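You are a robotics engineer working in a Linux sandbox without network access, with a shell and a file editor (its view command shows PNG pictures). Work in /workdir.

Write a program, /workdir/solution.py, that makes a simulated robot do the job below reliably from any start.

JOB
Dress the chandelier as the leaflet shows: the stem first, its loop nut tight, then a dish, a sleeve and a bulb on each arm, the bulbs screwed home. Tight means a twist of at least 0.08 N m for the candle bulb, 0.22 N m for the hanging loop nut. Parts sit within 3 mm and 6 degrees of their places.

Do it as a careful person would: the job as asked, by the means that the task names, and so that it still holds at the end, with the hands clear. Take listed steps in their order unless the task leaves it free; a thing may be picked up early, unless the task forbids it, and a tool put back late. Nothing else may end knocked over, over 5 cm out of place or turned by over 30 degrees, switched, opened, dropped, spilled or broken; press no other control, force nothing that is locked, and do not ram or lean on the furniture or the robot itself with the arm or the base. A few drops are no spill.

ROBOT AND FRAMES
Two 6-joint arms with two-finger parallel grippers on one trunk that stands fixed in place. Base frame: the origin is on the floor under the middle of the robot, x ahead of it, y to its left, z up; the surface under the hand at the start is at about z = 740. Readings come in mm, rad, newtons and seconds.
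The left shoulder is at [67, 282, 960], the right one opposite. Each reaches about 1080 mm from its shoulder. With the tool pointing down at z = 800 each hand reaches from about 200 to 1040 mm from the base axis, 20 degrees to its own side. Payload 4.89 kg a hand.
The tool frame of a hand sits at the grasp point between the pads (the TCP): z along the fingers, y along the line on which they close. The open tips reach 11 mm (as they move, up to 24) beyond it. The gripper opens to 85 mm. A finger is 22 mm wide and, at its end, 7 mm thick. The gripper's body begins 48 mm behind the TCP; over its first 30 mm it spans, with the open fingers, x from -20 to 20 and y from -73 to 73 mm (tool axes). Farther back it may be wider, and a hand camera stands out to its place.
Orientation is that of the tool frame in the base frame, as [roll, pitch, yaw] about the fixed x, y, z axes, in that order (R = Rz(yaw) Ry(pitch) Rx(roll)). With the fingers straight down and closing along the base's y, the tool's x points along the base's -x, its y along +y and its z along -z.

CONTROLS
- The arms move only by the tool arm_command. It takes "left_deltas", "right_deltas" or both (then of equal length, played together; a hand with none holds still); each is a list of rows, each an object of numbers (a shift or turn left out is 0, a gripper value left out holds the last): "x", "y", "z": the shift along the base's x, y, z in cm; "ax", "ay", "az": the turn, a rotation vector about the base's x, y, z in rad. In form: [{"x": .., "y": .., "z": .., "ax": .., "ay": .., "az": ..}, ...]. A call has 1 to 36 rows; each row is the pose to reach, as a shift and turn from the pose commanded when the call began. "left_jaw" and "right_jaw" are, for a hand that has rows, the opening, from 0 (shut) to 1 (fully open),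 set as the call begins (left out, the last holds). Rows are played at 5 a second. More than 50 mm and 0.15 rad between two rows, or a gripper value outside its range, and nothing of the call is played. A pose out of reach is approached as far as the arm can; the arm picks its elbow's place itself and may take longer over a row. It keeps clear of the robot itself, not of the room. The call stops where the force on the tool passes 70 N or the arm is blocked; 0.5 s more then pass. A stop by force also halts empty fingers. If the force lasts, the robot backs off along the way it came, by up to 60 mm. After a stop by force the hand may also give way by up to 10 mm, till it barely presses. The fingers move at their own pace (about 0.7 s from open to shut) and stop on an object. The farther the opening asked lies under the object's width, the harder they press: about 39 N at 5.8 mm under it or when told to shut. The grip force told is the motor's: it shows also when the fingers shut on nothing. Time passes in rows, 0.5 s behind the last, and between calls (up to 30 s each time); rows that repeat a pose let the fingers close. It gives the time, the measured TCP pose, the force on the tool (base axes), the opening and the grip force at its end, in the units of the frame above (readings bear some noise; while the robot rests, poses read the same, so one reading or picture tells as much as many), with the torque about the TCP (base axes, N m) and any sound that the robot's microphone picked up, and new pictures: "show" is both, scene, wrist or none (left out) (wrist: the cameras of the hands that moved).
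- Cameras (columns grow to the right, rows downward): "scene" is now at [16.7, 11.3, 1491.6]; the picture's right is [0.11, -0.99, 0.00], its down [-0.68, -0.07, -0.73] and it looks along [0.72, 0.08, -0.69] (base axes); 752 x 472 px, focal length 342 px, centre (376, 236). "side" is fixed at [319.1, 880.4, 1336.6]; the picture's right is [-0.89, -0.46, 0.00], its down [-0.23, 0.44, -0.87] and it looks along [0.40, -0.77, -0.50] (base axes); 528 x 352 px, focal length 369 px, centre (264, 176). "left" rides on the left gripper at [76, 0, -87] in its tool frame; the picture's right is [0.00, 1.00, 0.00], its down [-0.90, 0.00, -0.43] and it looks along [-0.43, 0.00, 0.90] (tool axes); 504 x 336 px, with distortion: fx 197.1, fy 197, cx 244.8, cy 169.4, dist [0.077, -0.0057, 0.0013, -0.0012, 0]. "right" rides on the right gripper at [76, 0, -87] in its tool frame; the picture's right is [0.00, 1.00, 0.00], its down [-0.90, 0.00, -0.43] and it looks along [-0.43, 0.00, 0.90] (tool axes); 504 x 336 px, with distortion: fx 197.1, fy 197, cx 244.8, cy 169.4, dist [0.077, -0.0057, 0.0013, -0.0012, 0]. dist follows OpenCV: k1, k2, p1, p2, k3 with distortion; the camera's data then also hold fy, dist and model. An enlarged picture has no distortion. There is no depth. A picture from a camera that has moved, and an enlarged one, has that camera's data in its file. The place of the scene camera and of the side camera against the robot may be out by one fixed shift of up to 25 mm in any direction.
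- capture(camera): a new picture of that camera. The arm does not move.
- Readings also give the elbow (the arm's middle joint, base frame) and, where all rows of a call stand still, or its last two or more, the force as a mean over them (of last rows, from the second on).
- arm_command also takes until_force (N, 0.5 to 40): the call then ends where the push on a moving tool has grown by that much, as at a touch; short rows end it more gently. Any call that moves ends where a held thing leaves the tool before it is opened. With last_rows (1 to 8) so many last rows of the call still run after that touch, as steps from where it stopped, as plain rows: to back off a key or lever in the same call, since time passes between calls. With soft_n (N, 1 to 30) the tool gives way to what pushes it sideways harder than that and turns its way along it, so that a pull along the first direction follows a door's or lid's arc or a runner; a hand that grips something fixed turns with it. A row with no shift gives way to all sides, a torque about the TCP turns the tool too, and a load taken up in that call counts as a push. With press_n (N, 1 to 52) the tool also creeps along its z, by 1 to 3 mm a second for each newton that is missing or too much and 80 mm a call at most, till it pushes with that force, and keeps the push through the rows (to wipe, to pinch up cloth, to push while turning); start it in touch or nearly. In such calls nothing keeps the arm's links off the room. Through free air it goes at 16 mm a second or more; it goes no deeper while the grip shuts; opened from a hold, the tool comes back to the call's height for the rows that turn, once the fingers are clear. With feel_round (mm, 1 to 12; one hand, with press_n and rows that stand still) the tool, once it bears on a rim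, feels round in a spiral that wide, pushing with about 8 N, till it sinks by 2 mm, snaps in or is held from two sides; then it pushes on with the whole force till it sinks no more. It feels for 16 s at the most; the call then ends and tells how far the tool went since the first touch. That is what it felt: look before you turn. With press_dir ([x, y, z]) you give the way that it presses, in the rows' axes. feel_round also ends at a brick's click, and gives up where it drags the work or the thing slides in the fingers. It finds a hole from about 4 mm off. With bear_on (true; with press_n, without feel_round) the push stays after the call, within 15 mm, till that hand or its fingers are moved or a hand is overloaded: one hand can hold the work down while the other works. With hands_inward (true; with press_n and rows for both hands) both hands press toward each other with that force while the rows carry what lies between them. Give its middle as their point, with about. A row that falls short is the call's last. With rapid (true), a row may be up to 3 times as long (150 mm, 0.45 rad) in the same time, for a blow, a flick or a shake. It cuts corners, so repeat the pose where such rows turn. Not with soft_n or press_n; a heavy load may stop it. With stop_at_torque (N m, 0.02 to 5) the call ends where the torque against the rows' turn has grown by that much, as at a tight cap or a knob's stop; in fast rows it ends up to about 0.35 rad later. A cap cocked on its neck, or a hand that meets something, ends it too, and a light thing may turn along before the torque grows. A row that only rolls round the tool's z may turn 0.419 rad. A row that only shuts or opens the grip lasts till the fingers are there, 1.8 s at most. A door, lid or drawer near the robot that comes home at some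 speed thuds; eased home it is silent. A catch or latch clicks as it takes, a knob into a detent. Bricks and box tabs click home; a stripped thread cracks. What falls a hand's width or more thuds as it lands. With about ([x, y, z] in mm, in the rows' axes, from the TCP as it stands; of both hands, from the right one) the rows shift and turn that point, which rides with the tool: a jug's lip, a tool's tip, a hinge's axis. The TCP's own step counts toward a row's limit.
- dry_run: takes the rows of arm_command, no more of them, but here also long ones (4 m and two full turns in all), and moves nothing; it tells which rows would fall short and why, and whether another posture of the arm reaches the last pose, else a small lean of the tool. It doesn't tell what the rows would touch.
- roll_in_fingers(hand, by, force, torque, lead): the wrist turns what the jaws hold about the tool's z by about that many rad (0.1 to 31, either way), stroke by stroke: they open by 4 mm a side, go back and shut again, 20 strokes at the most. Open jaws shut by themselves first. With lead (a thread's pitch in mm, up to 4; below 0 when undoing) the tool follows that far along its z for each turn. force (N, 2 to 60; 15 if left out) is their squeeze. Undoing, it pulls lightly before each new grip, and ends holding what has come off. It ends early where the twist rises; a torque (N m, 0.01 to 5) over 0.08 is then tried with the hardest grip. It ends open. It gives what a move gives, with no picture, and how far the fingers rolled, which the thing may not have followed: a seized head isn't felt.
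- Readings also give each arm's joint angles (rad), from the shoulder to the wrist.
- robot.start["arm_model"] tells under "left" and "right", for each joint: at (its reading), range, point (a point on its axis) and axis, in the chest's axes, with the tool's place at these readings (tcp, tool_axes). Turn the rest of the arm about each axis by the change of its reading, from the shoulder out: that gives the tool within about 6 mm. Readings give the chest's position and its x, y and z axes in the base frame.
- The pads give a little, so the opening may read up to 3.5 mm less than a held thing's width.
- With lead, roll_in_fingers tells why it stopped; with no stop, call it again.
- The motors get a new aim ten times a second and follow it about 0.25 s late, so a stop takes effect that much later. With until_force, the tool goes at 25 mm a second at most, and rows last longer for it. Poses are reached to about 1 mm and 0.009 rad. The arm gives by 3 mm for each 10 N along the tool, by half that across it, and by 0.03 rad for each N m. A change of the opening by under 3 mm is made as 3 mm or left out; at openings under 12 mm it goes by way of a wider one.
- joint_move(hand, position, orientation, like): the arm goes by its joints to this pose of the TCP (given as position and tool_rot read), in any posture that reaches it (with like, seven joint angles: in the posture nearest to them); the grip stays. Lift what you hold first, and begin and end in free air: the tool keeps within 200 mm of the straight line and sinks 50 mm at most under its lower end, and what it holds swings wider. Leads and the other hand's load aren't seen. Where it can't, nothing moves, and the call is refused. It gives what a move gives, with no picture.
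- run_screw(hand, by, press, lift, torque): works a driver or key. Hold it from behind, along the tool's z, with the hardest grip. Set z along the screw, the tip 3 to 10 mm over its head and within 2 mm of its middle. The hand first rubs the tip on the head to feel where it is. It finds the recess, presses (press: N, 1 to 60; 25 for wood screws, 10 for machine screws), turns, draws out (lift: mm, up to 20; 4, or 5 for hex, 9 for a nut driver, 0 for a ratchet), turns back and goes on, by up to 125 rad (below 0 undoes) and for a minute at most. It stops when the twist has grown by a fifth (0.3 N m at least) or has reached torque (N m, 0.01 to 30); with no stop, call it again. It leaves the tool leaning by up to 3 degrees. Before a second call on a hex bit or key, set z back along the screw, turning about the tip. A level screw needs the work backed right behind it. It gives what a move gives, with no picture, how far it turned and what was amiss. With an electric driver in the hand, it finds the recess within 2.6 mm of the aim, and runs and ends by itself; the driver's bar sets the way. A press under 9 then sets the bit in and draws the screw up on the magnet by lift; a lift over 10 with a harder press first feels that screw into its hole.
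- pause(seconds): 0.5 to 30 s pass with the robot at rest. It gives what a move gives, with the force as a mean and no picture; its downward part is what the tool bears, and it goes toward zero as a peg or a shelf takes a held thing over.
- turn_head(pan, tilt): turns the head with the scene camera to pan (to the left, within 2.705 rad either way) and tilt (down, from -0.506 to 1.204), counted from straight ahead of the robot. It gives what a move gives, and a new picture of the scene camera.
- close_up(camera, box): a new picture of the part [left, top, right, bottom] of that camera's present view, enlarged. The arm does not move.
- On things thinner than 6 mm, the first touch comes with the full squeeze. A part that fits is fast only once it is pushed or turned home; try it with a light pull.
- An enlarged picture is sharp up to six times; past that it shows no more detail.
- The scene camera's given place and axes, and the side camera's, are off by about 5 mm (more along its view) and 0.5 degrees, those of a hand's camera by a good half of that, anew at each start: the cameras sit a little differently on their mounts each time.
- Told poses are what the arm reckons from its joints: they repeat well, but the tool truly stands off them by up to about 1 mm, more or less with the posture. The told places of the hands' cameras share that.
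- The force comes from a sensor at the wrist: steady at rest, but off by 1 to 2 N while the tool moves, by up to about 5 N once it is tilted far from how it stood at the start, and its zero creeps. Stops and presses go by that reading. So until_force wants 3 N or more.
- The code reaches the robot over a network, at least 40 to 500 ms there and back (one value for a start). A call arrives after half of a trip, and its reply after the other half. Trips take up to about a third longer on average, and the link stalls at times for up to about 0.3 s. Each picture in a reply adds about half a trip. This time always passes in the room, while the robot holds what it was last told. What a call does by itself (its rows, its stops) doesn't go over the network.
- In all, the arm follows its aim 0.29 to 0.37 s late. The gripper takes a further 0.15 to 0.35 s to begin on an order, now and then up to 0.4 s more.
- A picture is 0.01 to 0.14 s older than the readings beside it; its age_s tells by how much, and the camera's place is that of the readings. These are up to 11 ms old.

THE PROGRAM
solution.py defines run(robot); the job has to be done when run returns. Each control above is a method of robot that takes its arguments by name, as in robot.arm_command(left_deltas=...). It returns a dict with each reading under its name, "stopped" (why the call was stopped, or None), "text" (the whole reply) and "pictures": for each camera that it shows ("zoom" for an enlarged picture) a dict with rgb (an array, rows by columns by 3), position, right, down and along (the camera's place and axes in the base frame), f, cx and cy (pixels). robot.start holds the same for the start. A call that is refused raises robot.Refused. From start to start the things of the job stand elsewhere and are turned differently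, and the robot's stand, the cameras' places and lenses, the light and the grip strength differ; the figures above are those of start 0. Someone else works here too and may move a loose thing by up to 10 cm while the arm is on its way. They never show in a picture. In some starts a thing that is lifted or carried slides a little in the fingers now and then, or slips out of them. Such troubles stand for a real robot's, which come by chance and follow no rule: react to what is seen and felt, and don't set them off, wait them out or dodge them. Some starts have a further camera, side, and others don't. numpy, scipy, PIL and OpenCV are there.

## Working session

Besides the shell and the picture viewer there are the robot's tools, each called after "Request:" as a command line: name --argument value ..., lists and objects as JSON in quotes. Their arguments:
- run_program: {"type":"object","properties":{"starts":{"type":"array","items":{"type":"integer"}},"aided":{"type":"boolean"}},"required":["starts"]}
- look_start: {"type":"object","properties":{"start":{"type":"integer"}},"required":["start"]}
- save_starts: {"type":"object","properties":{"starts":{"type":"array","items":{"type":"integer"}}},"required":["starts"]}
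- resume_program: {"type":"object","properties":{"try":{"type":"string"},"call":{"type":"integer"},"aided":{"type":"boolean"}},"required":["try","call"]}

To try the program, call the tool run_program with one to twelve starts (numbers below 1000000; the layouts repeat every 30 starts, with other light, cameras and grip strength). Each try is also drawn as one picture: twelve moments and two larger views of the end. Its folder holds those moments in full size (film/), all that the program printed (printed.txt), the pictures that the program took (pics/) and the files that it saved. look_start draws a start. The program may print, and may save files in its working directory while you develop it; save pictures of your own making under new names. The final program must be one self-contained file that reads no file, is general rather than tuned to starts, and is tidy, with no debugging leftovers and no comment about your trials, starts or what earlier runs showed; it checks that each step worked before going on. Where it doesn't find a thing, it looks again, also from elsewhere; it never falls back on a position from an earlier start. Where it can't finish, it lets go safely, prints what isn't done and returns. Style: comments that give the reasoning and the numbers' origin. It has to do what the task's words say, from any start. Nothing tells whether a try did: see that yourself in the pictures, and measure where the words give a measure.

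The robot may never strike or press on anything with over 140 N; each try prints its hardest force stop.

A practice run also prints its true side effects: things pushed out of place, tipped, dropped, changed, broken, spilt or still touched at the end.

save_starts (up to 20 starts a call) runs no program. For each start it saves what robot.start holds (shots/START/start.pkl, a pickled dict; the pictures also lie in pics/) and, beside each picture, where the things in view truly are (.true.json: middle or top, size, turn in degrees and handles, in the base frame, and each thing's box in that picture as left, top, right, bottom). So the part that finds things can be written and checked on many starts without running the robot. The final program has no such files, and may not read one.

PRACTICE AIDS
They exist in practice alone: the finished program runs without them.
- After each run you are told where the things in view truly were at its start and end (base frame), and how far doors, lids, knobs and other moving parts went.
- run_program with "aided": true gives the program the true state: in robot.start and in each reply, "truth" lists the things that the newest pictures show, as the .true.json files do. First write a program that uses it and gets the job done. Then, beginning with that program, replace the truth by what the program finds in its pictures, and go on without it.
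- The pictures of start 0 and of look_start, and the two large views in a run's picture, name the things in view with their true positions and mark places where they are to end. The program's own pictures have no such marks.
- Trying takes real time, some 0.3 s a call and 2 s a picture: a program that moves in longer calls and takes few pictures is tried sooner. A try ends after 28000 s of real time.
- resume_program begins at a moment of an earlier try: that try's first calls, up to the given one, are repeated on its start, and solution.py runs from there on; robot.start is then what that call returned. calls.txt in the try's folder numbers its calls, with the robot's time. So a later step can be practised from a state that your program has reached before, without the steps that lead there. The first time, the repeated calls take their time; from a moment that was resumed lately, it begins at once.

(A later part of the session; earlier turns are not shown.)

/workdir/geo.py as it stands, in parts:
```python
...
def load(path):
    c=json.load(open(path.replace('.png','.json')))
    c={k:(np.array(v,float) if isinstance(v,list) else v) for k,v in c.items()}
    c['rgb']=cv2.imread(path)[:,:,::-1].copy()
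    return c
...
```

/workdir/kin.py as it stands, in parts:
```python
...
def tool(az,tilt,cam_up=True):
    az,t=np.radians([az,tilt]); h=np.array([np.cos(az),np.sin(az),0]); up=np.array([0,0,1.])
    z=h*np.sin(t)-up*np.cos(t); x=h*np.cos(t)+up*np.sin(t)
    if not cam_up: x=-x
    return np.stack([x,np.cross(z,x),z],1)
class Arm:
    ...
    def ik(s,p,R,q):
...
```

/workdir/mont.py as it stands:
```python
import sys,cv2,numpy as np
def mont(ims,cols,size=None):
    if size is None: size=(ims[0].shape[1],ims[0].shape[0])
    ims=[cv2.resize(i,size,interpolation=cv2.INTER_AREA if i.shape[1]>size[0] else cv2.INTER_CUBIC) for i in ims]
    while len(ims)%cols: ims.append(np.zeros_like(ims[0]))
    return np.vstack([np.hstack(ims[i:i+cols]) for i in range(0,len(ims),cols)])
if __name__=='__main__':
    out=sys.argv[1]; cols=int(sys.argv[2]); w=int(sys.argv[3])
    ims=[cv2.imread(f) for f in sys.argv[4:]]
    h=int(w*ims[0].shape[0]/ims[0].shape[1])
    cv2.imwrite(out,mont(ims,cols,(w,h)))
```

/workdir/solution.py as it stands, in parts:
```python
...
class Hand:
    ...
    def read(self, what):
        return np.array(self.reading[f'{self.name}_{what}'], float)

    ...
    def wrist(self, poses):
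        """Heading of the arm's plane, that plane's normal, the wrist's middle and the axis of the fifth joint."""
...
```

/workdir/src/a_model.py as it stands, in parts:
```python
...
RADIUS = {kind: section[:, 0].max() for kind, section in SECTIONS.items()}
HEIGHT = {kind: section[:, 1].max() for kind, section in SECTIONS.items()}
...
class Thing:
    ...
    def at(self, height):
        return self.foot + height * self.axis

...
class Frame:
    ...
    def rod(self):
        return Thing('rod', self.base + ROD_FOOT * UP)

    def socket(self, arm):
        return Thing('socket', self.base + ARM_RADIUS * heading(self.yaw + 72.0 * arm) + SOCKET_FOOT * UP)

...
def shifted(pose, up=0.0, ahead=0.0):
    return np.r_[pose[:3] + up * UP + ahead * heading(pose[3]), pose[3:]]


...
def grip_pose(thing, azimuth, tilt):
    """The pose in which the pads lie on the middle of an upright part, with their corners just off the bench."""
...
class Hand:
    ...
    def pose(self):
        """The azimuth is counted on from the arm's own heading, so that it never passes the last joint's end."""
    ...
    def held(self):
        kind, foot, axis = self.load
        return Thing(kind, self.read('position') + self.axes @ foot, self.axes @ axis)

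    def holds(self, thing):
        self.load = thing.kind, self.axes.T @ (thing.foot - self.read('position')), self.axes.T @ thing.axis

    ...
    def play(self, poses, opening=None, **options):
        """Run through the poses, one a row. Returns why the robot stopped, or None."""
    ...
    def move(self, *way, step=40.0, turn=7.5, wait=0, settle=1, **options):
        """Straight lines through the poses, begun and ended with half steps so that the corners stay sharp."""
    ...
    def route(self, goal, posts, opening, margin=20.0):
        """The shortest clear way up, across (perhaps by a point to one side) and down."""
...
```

```bash
cd /workdir; ls -la --time-style=full-iso runs/*/solution.py runs/*/printed.txt runs/*/data.pkl | tail -20
```

```text
-rw-r--r-- 1 agent agent    4330 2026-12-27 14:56:30.079596861 +0000 runs/006_start1/printed.txt
-rw-r--r-- 1 agent agent    4897 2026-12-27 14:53:36.679268292 +0000 runs/006_start1/solution.py
-rw-r--r-- 1 agent agent 4528634 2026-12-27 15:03:06.262071103 +0000 runs/007_start0/data.pkl
-rw-r--r-- 1 agent agent    1369 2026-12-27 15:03:06.262071103 +0000 runs/007_start0/printed.txt
-rw-r--r-- 1 agent agent   19141 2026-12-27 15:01:58.813598405 +0000 runs/007_start0/solution.py
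-rw-r--r-- 1 agent agent 4587194 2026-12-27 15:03:54.314068946 +0000 runs/007_start11/data.pkl
-rw-r--r-- 1 agent agent    1371 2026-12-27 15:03:54.314068946 +0000 runs/007_start11/printed.txt
-rw-r--r-- 1 agent agent   19141 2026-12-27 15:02:53.888957743 +0000 runs/007_start11/solution.py
-rw-r--r-- 1 agent agent 3845181 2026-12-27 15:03:08.658070996 +0000 runs/007_start2/data.pkl
-rw-r--r-- 1 agent agent    1372 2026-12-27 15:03:08.658070996 +0000 runs/007_start2/printed.txt
-rw-r--r-- 1 agent agent   19141 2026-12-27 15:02:00.622074051 +0000 runs/007_start2/solution.py
-rw-r--r-- 1 agent agent 4067209 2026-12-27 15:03:03.562071225 +0000 runs/007_start21/data.pkl
-rw-r--r-- 1 agent agent    1367 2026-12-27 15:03:03.562071225 +0000 runs/007_start21/printed.txt
-rw-r--r-- 1 agent agent   19141 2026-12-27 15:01:59.855323370 +0000 runs/007_start21/solution.py
-rw-r--r-- 1 agent agent 4449471 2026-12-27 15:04:10.026068240 +0000 runs/007_start25/data.pkl
-rw-r--r-- 1 agent agent    1362 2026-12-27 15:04:10.026068240 +0000 runs/007_start25/printed.txt
-rw-r--r-- 1 agent agent   19141 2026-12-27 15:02:59.067612078 +0000 runs/007_start25/solution.py
-rw-r--r-- 1 agent agent 4353881 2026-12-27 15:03:03.170071242 +0000 runs/007_start4/data.pkl
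-rw-r--r-- 1 agent agent    1374 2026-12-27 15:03:03.170071242 +0000 runs/007_start4/printed.txt
-rw-r--r-- 1 agent agent   19141 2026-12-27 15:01:59.598725504 +0000 runs/007_start4/solution.py
```

```bash
cd /workdir; python3 - <<'E'
import pickle,types,numpy as np
exec(open('solution.py').read())
st=pickle.load(open('shots/21/start.pkl','rb')); r=types.SimpleNamespace(start=st)
h=Hand(r,'right')
from kin import Arm,tool
a=Arm(st,'right')
for p in (np.array([923,-101.5,819,90,40.]),np.array([908.1,-108.9,816.6,93.7,39.9]),np.array([861.7,-135.6,819,60,40.])):
    plane,normal,middle,fifth=h.wrist(p); print(plane,np.linalg.norm(np.cross(middle-100*fifth-h.shoulder,normal)),a.ik(p[:3],tool(p[3],p[4],False),a.q0).round(3).tolist())
from mont import mont
D=pickle.load(open('runs/007_start21/data.pkl','rb'))
ims=[cv2.imdecode(p['rgb'],1)[:,:,::-1] for d in D['data'] for p in d['pics']]
cv2.imwrite('v/a.png',mont(ims[:20],4,(378,252)))
E
cat runs/007_start21/calls.txt | tail -4
```

```text
1.9116805159512986 769.4886343903452 [0.034, 1.188, 0.686, 1.902, 0.873, -1.527]
1.474290953683892 763.6334541585355 [0.026, 1.163, 0.727, 1.858, 0.875, -1.621]
1.234320153814118 635.6503189331055 [0.022, 0.916, 1.36, 2.687, 0.989, -0.901]
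19 29.7 s arm_command
20 32.4 s arm_command
21 36.8 s arm_command
22 40.5 s arm_command
```

View /workdir/v/a.png

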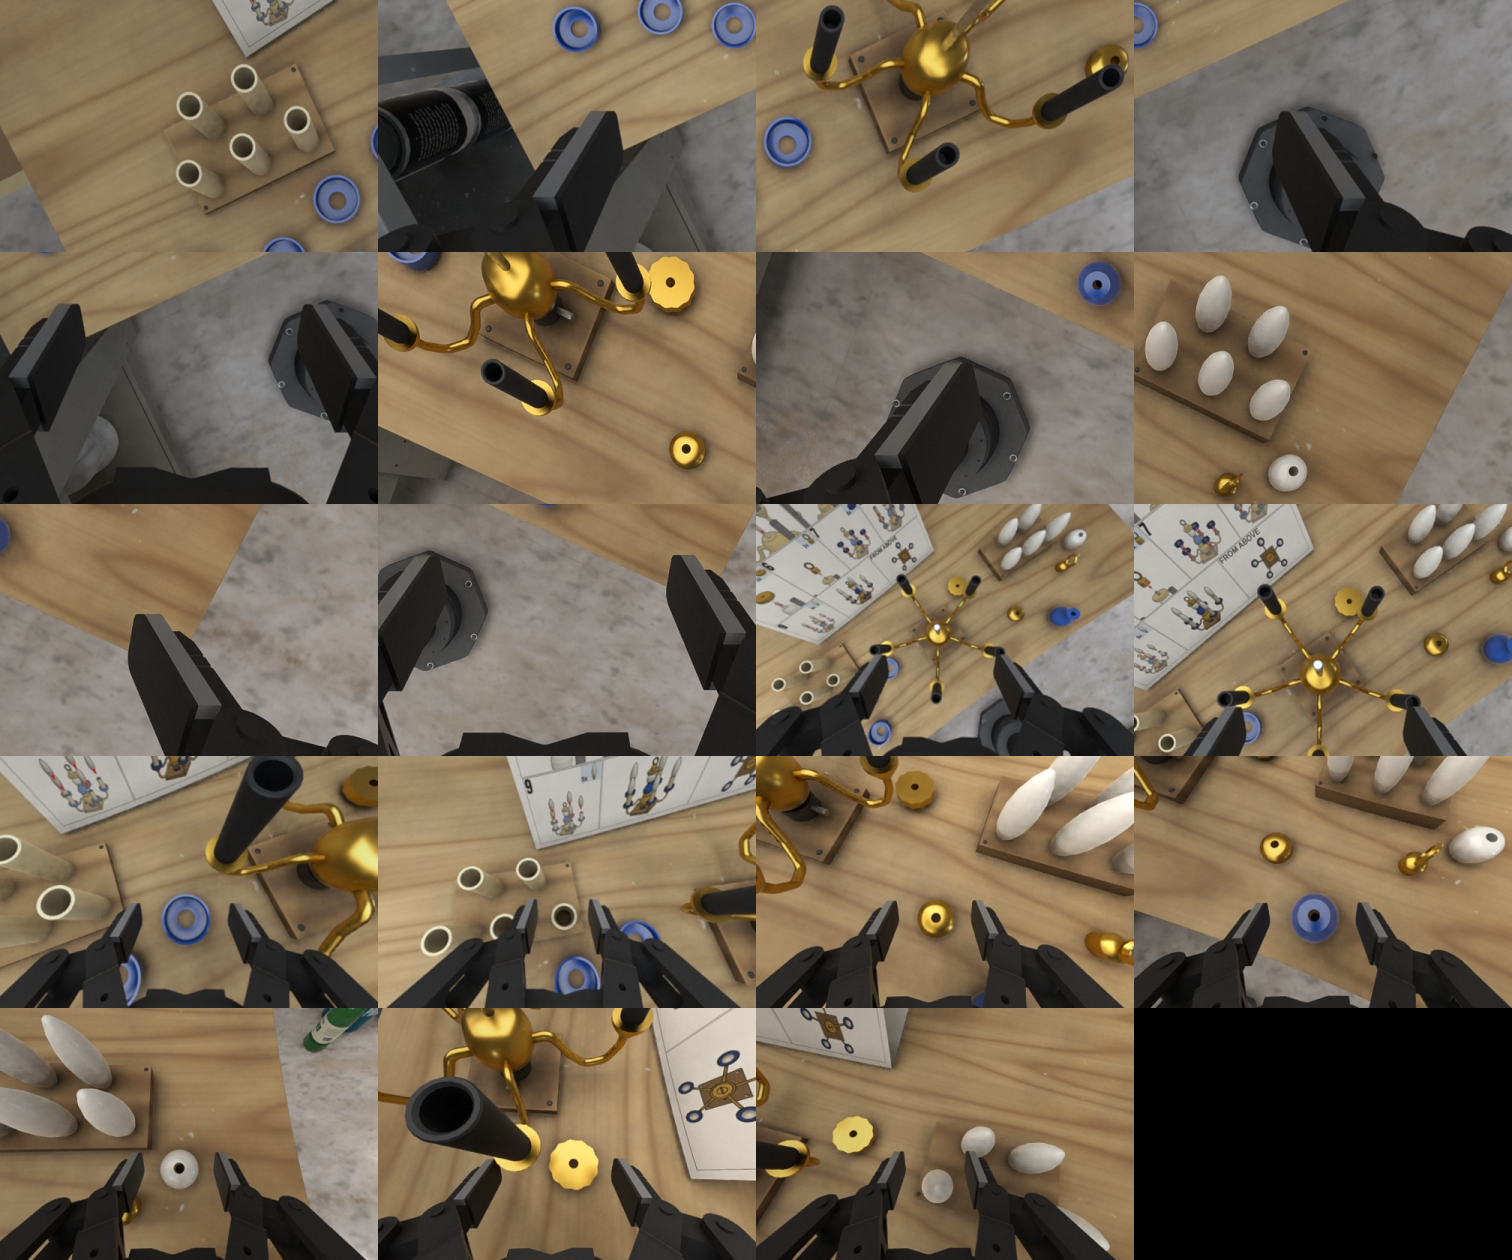

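```bash
cd /workdir; cat > src/dev1.py <<'E'

import pickle, time
np.set_printoptions(precision=1, suppress=True, linewidth=200)
def run(robot):
    H={n:Hand(robot,n) for n in('left','right')}
    data=[]
    def keep(tag,h,pics,**k):
        for p in pics: p['rgb']=cv2.imencode('.png',p['rgb'])[1]
        data.append(dict(tag=tag,hand=h.name,pics=pics,pose=h.pose,axes=h.axes,opening=h.opening,**k))
        pickle.dump(dict(data=data,base=fr.base),open('data.pkl','wb'))
    def zoom(h,box): return robot.close_up(camera=h.name,box=box)['pictures']['zoom']
    def say(tag,h,g=None):
        print(tag,h.reading['t'],h.pose if g is None else h.pose-g,'F',h.read('wrist_force'),'w',h.opening,'g',h.read('grip_force'),(h.reading['stopped'] or '')[:50],[l for l in h.reading['text'].split('\n') if 'sound' in l or 'heard' in l])
    th=[Thing(t['name'].split()[-1],np.array([*t['centre'][:2],t['foot_top_z'][0]])) for t in robot.start['truth']]
    sl=np.array([t.foot for t in th if t.kind=='sleeve']); fr=Frame(np.array([sl[:,0].min()-50,sl[:,1].min()-261,740.]),0.)
    th+=[Thing('bulb',fr.base+[x,y,3.5]) for x,y in((50,-389),(110,-293),(110,-357))]+[Thing('nut',np.array([790,-363,740.]))]
    def posts(but=None): return np.array(sum([t.posts() for t in th+[fr.rod()]+[fr.socket(k) for k in range(5)] if t is not but],fr.posts()))
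    for h in H.values(): h.move(np.array([680,h.side*400,1100,-h.side*25,20.]))
    g=h.pose
    for d in (.3,.3,.3,.6,.6,1,1,-1,-1,-.5,-.5,2,-2):
        a=h.pose; h.play([a+[d,d,0,0,0]]*2); print('step',d,h.pose-a)
    def do(h,t,az,tilt,target,seat,az2):
        w=2*RADIUS[t.kind]+16
        g=grip_pose(t,az,tilt)
        h.move(*h.route(shifted(g,55),posts(),w),opening=w)
        h.move(g,step=15); say(t.kind+' at',h,g)
        h.play([h.pose]*2,opening=0); say('shut',h,g)
        h.holds(t)
        h.move(shifted(g,70),step=20); say('up',h)
        top=target.at(HEIGHT[target.kind])
        e=grip_pose(Thing(t.kind,top),az2,tilt)
        h.move(*h.route(shifted(e,15,-45),posts(t),h.opening)); say('beside',h)
        keep('beside',h,[zoom(h,[119,110,371,278])],kind=t.kind,target=target.foot,held=h.held().foot)
        h.move(shifted(e,6),step=15); say('over',h,e)
        keep('over',h,[zoom(h,[175,180,315,273])],kind=t.kind,target=target.foot,held=h.held().foot)
        for i in range(3):
            h.move(shifted(e,seat-top[2]-4),step=5,until_force=8,settle=0); say('down',h,shifted(e,seat-top[2]))
            if h.pose[2]<e[2]+seat-top[2]+3: break
        keep('seated',h,[zoom(h,[119,140,371,308])],kind=t.kind,target=target.foot,held=h.held().foot)
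        t.foot=h.held().foot
        h.play([h.pose]*3,opening=w-4); h.load=None; say('open',h)
        h.move(shifted(e,15),step=25,show='wrist'); keep('after',h,[h.reading['pictures'][h.name]],kind=t.kind,target=target.foot,held=t.foot)
    h=H['right']; z=820
    for kind in('collar','vase','bead','crown'):
        t=[t for t in th if t.kind==kind][0]
        do(h,t,30,40,fr.rod(),z,40); z+=HEIGHT[kind]
    h.move(*h.route(np.array([600,-400,1050,25,20.]),posts(),70))
    h=H['left']
    do(h,th[2],-20,30,fr.socket(4),818,-40)
    do(h,th[4],-20,35,fr.socket(0),818,-45)
    do(h,th[5],-20,35,fr.socket(0),821,-45)
    h.move(*h.route(np.array([600,400,1050,-25,20.]),posts(),70))
    robot.close_up(camera='scene',box=[310,170,435,250])
E
cat src/a_model.py src/dev1.py > solution.py
```

```text
(no output)
```

Request:
run_program --starts '[1]' --aided true

```text
start 1: the program ran to its end; ended at 202 s after 109 calls; force stops 0; side effects: none; picture: runs/008_start1/film.png
truly, at the start (base frame, mm): blue drip dish middle [845.0, 181.0, 748.0], turned -102.0 degrees; candle sleeve middle [890.0, 419.0, 778.0], turned -90.0 degrees; blue drip dish middle [706.0, 264.0, 748.0], turned -108.0 degrees; candle sleeve middle [890.0, 355.0, 778.0], turned -90.0 degrees; blue drip dish middle [708.0, 383.0, 748.0], turned -117.0 degrees; candle sleeve middle [890.0, 291.0, 778.0], turned -90.0 degrees; blue drip dish middle [787.0, 277.0, 748.0], turned -86.0 degrees; candle sleeve middle [950.0, 387.0, 778.0], turned -90.0 degrees; blue drip dish middle [794.0, 407.0, 748.0], turned -103.0 degrees; candle sleeve middle [950.0, 323.0, 778.0], turned -90.0 degrees; brass collar middle [702.0, -156.0, 747.0], turned -73.0 degrees; blue pottery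 vase middle [730.0, -267.0, 767.0], turned -103.0 degrees; white china bead middle [821.0, -241.0, 757.0], turned -89.0 degrees; brass crown middle [810.0, -127.0, 748.0], turned -56.0 degrees; candle bulb middle [890.0, -231.0, 791.0], turned -90.0 degrees; candle bulb middle [890.0, -295.0, 791.0], turned -90.0 degrees
truly, at the end (base frame, mm): blue drip dish middle [845.0, 181.0, 748.0], turned -102.0 degrees; candle sleeve middle [890.0, 419.0, 778.0], turned -90.0 degrees; blue drip dish middle [878.0, -89.0, 828.0], turned -128.0 degrees; candle sleeve middle [890.0, 355.0, 778.0], turned -90.0 degrees; blue drip dish middle [964.0, 30.0, 828.0], turned -144.0 degrees; candle sleeve middle [965.0, 30.0, 854.0], turned -115.0 degrees; blue drip dish middle [787.0, 277.0, 748.0], turned -86.0 degrees; candle sleeve middle [950.0, 387.0, 778.0], turned -90.0 degrees; blue drip dish middle [794.0, 407.0, 748.0], turned -103.0 degrees; candle sleeve middle [950.0, 323.0, 778.0], turned -90.0 degrees; brass collar middle [840.0, 29.0, 827.0], turned -65.0 degrees; blue pottery vase middle [725.0, -258.0, 767.0], turned -105.0 degrees; white china bead middle [841.0, 30.0, 852.0], turned -75.0 degrees; brass crown middle [840.0, 29.0, 878.0], turned -44.0 degrees; candle bulb middle [890.0, -231.0, 791.0], turned -90.0 degrees; candle bulb middle [890.0, -295.0, 791.0], turned -90.0 degrees
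4 g 24.0  []
down 112.0 [ 0.1 -0.5 -4.   0.1 -0.2] F [-0.6  0.1 -2.5] w 55.4 g 23.4  []
open 113.4 [835.1  25.3 945.1  40.1  39.8] F [-0.5  0.2 -1.9] w 66.7 g 0.0  []
dish at 124.8 [ 0.8 -0.1  0.3  0.1  0.3] F [0.9 1.  0.1] w 72.3 g 0.1  []
shut 127.2 [ 0.8 -0.   0.3  0.1  0.3] F [0.6 0.4 0.3] w 56.1 g 24.1  []
up 129.1 [700.  265.8 834.2 -19.9  30. ] F [ 0.6  0.3 -0.3] w 56.1 g 23.7  []
beside 134.1 [839.4 -56.1 923.2 -40.1  30.1] F [1.1 0.2 0.7] w 56.1 g 23.0  []
over 136.1 [ 0.2  0.3  6.3 -0.1 -0.1] F [0.2 0.3 0. ] w 56.1 g 23.8  []
down 137.7 [ 0.5  0.3 66.8 -0.1 -0.1] F [ 0.8  0.6 -0.6] w 56.1 g 23.2 stopped in row 5 (left hand): the force on the too []
down 141.7 [ 0.3 -0.9  1.6 -0.1 -0.1] F [0.7 0.5 1.4] w 56.1 g 24.1 stopped in row 16 (left hand): the force on the to []
open 143.2 [874.4 -85.4 843.6 -40.1  29.9] F [-0.1 -0.2  0.4] w 68.0 g 0.0  []
dish at 153.1 [0.3 0.4 0.1 0.3 0.1] F [ 0.9 -0.5  0.6] w 71.9 g 0.1  []
shut 154.9 [ 0.3  0.4 -0.   0.3  0.1] F [0.6 0.2 0.6] w 55.4 g 24.1  []
up 156.8 [702.3 384.7 833.9 -20.   34.7] F [ 0.5  0.2 -0.6] w 55.4 g 23.7  []
beside 160.7 [929.   65.7 923.2 -45.   35.1] F [ 0.4  0.3 -0.4] w 55.4 g 24.1  []
over 162.7 [-0.   0.6  5.7 -0.   0. ] F [0.8 0.3 0. ] w 55.4 g 23.3  []
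down 164.3 [ 0.1  0.6 66.8  0.   0.4] F [0.3 0.7 1.9] w 55.4 g 23.5 stopped in row 5 (left hand): the force on the too []
down 165.6 [ 0.1  0.7 66.1  0.   0. ] F [0.6 0.4 0.9] w 55.4 g 23.7 stopped in row 4 (left hand): the force on the too []
down 169.8 [ 0.7 -0.3  1.5  0.   0.2] F [1.2 0.6 1.3] w 55.1 g 23.6 stopped in row 16 (left hand): the force on the to []
open 171.1 [960.3  33.8 843.7 -45.   35.2] F [0.9 0.4 0.7] w 68.3 g 0.1  []
sleeve at 178.5 [ 0.3 -0.1 -0.1  0.   0.1] F [0.6 0.  0.7] w 44.6 g 0.1  []
shut 179.6 [ 0.3 -0.1  0.   0.   0.1] F [ 0.7 -0.1  0.9] w 26.4 g 23.9  []
up 181.5 [883.5 292.8 872.9 -19.9  34.9] F [0.7 0.  0.1] w 26.4 g 24.1  []
beside 184.6 [928.5  66.6 953.9 -44.7  35.1] F [1.7 0.5 0.6] w 26.4 g 23.6  []
over 186.9 [ 0.6  0.4  6.1 -0.2  0.2] F [0.9 0.2 0.6] w 26.4 g 23.9  []
down 191.1 [ 0.4  0.2  3.  -0.3  0.3] F [1.1 0.  1.2] w 26.4 g 23.8 stopped in row 16 (left hand): the force on the to []
down 192.4 [0.1 0.  3.1 0.3 0. ] F [1.  0.3 1.7] w 26.4 g 23.9 stopped in row 3 (left hand): the force on the too []
down 193.8 [ 0.3  0.1  3.1  0.3 -0.2] F [1.3 0.2 2. ] w 26.4 g 23.5 stopped in row 3 (left hand): the force on the too []
open 195.2 [960.7  34.6 879.1 -44.7  34.8] F [0.9 0.4 1.5] w 40.3 g 0.1  []
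```

```bash
cd /workdir && ls && wc -l src/* && cat runs/008_start1/printed.txt | head -150
```

```text
core0.py
exp.py
geo.py
kin.py
mont.py
pics
runs
sheet.py
shots
solution.py
src
start0
truth.py
v
  334 src/a_model.py
   38 src/dev0.py
   53 src/dev1.py
  425 total
step 0.3 [ 0.   0.  -0.2  0.   0. ]
step 0.3 [1.1 0.3 0.3 0.  0. ]
step 0.3 [-0.3  0.9 -0.2  0.  -0.3]
step 0.6 [ 1.4  0.1  0.3 -0.1  0.1]
step 0.6 [-0.1  1.   0.1  0.1  0.2]
step 1 [ 0.9  1.1 -0.1 -0.  -0. ]
step 1 [0.9 0.2 0.  0.  0. ]
step -1 [-1.  -0.2  0.   0.   0. ]
step -1 [-1.  -1.2  0.   0.   0. ]
step -0.5 [ 0.1 -1.  -0.2  0.   0. ]
step -0.5 [-1.2 -0.1  0.1 -0.  -0. ]
step 2 [ 2.1  2.1 -0.2  0.  -0.1]
step -2 [-1.8 -2.3  0.2 -0.   0.1]
collar at 30.9 [ 0.1  0.1  0.1  0.3 -0.1] F [-0.7  0.2 -1.7] w 60.4 g 0.2  []
shut 32.7 [-0.   0.1  0.1  0.3 -0.1] F [-0.7  0.2 -2. ] w 42.9 g 23.7  []
up 34.6 [ 696.4 -159.4  835.5   30.3   39.9] F [-0.7 -0.1 -2.3] w 42.9 g 23.2  []
beside 37.7 [799.7  -2.7 993.4  39.9  40.1] F [-0.4 -0.4 -2.4] w 42.9 g 23.5  []
over 39.7 [ 0.6 -0.3  5.8 -0.2  0.1] F [-0.6 -0.1 -3. ] w 42.9 g 23.7  []
down 46.9 [ 0.1 -0.1 -0.3 -0.1  0.4] F [-0.6  0.3 -1.3] w 42.2 g 23.4 stopped in row 30 (right hand): the force on the t []
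open 48.3 [834.8  25.4 845.1  39.9  40. ] F [-0.4  0.  -1.5] w 56.4 g 0.1  []
vase at 56.4 [-0.1  0.   0.7 -0.1 -0.3] F [-0.6 -0.1 -2. ] w 70.3 g 0.2  []
shut 58.3 [-0.2  0.   0.7 -0.1 -0.3] F [-0.5  0.2 -2. ] w 53.5 g 23.8  []
up 59.9 [ 722.9 -270.2  840.8   29.9   40.2] F [-0.6  0.6 -2.1] w 34.3 g 1.9 stopped in row 6 (right hand): the held thing left []
beside 63.4 [800.   -3.6 998.7  39.9  40. ] F [-0.2  0.3 -3. ] w 0.0 g 18.7  []
over 65.4 [-0.  -0.   6.2 -0.1 -0.1] F [-0.3  0.2 -1.7] w 0.0 g 18.4  []
down 67.2 [ -0.   -0.2 113.4  -0.2   0.1] F [-0.2  0.7 -0.9] w 0.0 g 19.1 stopped in row 6 (right hand): the force on the to []
down 68.5 [ -0.1  -0.3 113.4  -0.2   0.1] F [-0.5  1.   0. ] w 0.0 g 18.2 stopped in row 4 (right hand): the force on the to []
down 69.8 [ -0.1  -0.6 113.4   0.4   0.5] F [ 0.1  0.6 -0.4] w 0.0 g 18.0 stopped in row 4 (right hand): the force on the to []
open 71.2 [834.2  24.6 979.4  40.4  40. ] F [-0.3  0.7 -2.1] w 66.0 g 0.0  []
bead at 78.4 [-0.3  0.2 -0.6 -0.1 -0. ] F [-0.5  0.3 -1.9] w 58.1 g 0.1  []
shut 80.1 [ 0.   0.5  0.4 -0.2 -0.2] F [-0.1  0.6 -1.5] w 41.6 g 24.0  []
up 82.0 [ 814.7 -245.1  836.2   30.1   40.1] F [-0.3  0.  -2.8] w 41.6 g 23.8  []
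beside 85.5 [799.2  -3.4 994.4  39.8  40.4] F [-0.5 -0.5 -2.7] w 41.6 g 23.6  []
over 87.5 [ 0.1 -0.2  5.7 -0.  -0. ] F [-0.9  0.1 -2.1] w 41.6 g 23.8  []
down 91.5 [ 0.1 -0.1 -3.7  0.4 -0.4] F [-0.9  0.1 -2.4] w 41.6 g 23.8  []
open 92.9 [834.3  25.  912.9  40.4  39.6] F [-1.  0. -2.] w 54.5 g 0.1  []
crown at 100.5 [-0.5 -0.5  0.1 -0.4  0.1] F [-0.7  0.4 -1.9] w 70.3 g 0.1  []
shut 102.6 [-0.6 -0.4  0.1 -0.4  0.1] F [-0.6  0.6 -2. ] w 55.4 g 23.6  []
up 104.5 [ 804.8 -130.1  834.    30.1   39.5] F [-0.4  0.4 -3.4] w 55.4 g 23.2  []
beside 107.4 [800.4  -3.  991.6  40.1  40.2] F [ 0.1 -0.1 -3. ] w 55.4 g 23.9  []
over 109.4 [-0.5  0.5  6.1  0.1  0.2] F [-0.7  0.3 -2.4] w 55.4 g 24.0  []
down 112.0 [ 0.1 -0.5 -4.   0.1 -0.2] F [-0.6  0.1 -2.5] w 55.4 g 23.4  []
open 113.4 [835.1  25.3 945.1  40.1  39.8] F [-0.5  0.2 -1.9] w 66.7 g 0.0  []
dish at 124.8 [ 0.8 -0.1  0.3  0.1  0.3] F [0.9 1.  0.1] w 72.3 g 0.1  []
shut 127.2 [ 0.8 -0.   0.3  0.1  0.3] F [0.6 0.4 0.3] w 56.1 g 24.1  []
up 129.1 [700.  265.8 834.2 -19.9  30. ] F [ 0.6  0.3 -0.3] w 56.1 g 23.7  []
beside 134.1 [839.4 -56.1 923.2 -40.1  30.1] F [1.1 0.2 0.7] w 56.1 g 23.0  []
over 136.1 [ 0.2  0.3  6.3 -0.1 -0.1] F [0.2 0.3 0. ] w 56.1 g 23.8  []
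down 137.7 [ 0.5  0.3 66.8 -0.1 -0.1] F [ 0.8  0.6 -0.6] w 56.1 g 23.2 stopped in row 5 (left hand): the force on the too []
down 141.7 [ 0.3 -0.9  1.6 -0.1 -0.1] F [0.7 0.5 1.4] w 56.1 g 24.1 stopped in row 16 (left hand): the force on the to []
open 143.2 [874.4 -85.4 843.6 -40.1  29.9] F [-0.1 -0.2  0.4] w 68.0 g 0.0  []
dish at 153.1 [0.3 0.4 0.1 0.3 0.1] F [ 0.9 -0.5  0.6] w 71.9 g 0.1  []
shut 154.9 [ 0.3  0.4 -0.   0.3  0.1] F [0.6 0.2 0.6] w 55.4 g 24.1  []
up 156.8 [702.3 384.7 833.9 -20.   34.7] F [ 0.5  0.2 -0.6] w 55.4 g 23.7  []
beside 160.7 [929.   65.7 923.2 -45.   35.1] F [ 0.4  0.3 -0.4] w 55.4 g 24.1  []
over 162.7 [-0.   0.6  5.7 -0.   0. ] F [0.8 0.3 0. ] w 55.4 g 23.3  []
down 164.3 [ 0.1  0.6 66.8  0.   0.4] F [0.3 0.7 1.9] w 55.4 g 23.5 stopped in row 5 (left hand): the force on the too []
down 165.6 [ 0.1  0.7 66.1  0.   0. ] F [0.6 0.4 0.9] w 55.4 g 23.7 stopped in row 4 (left hand): the force on the too []
down 169.8 [ 0.7 -0.3  1.5  0.   0.2] F [1.2 0.6 1.3] w 55.1 g 23.6 stopped in row 16 (left hand): the force on the to []
open 171.1 [960.3  33.8 843.7 -45.   35.2] F [0.9 0.4 0.7] w 68.3 g 0.1  []
sleeve at 178.5 [ 0.3 -0.1 -0.1  0.   0.1] F [0.6 0.  0.7] w 44.6 g 0.1  []
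shut 179.6 [ 0.3 -0.1  0.   0.   0.1] F [ 0.7 -0.1  0.9] w 26.4 g 23.9  []
up 181.5 [883.5 292.8 872.9 -19.9  34.9] F [0.7 0.  0.1] w 26.4 g 24.1  []
beside 184.6 [928.5  66.6 953.9 -44.7  35.1] F [1.7 0.5 0.6] w 26.4 g 23.6  []
over 186.9 [ 0.6  0.4  6.1 -0.2  0.2] F [0.9 0.2 0.6] w 26.4 g 23.9  []
down 191.1 [ 0.4  0.2  3.  -0.3  0.3] F [1.1 0.  1.2] w 26.4 g 23.8 stopped in row 16 (left hand): the force on the to []
down 192.4 [0.1 0.  3.1 0.3 0. ] F [1.  0.3 1.7] w 26.4 g 23.9 stopped in row 3 (left hand): the force on the too []
down 193.8 [ 0.3  0.1  3.1  0.3 -0.2] F [1.3 0.2 2. ] w 26.4 g 23.5 stopped in row 3 (left hand): the force on the too []
open 195.2 [960.7  34.6 879.1 -44.7  34.8] F [0.9 0.4 1.5] w 40.3 g 0.1  []
```

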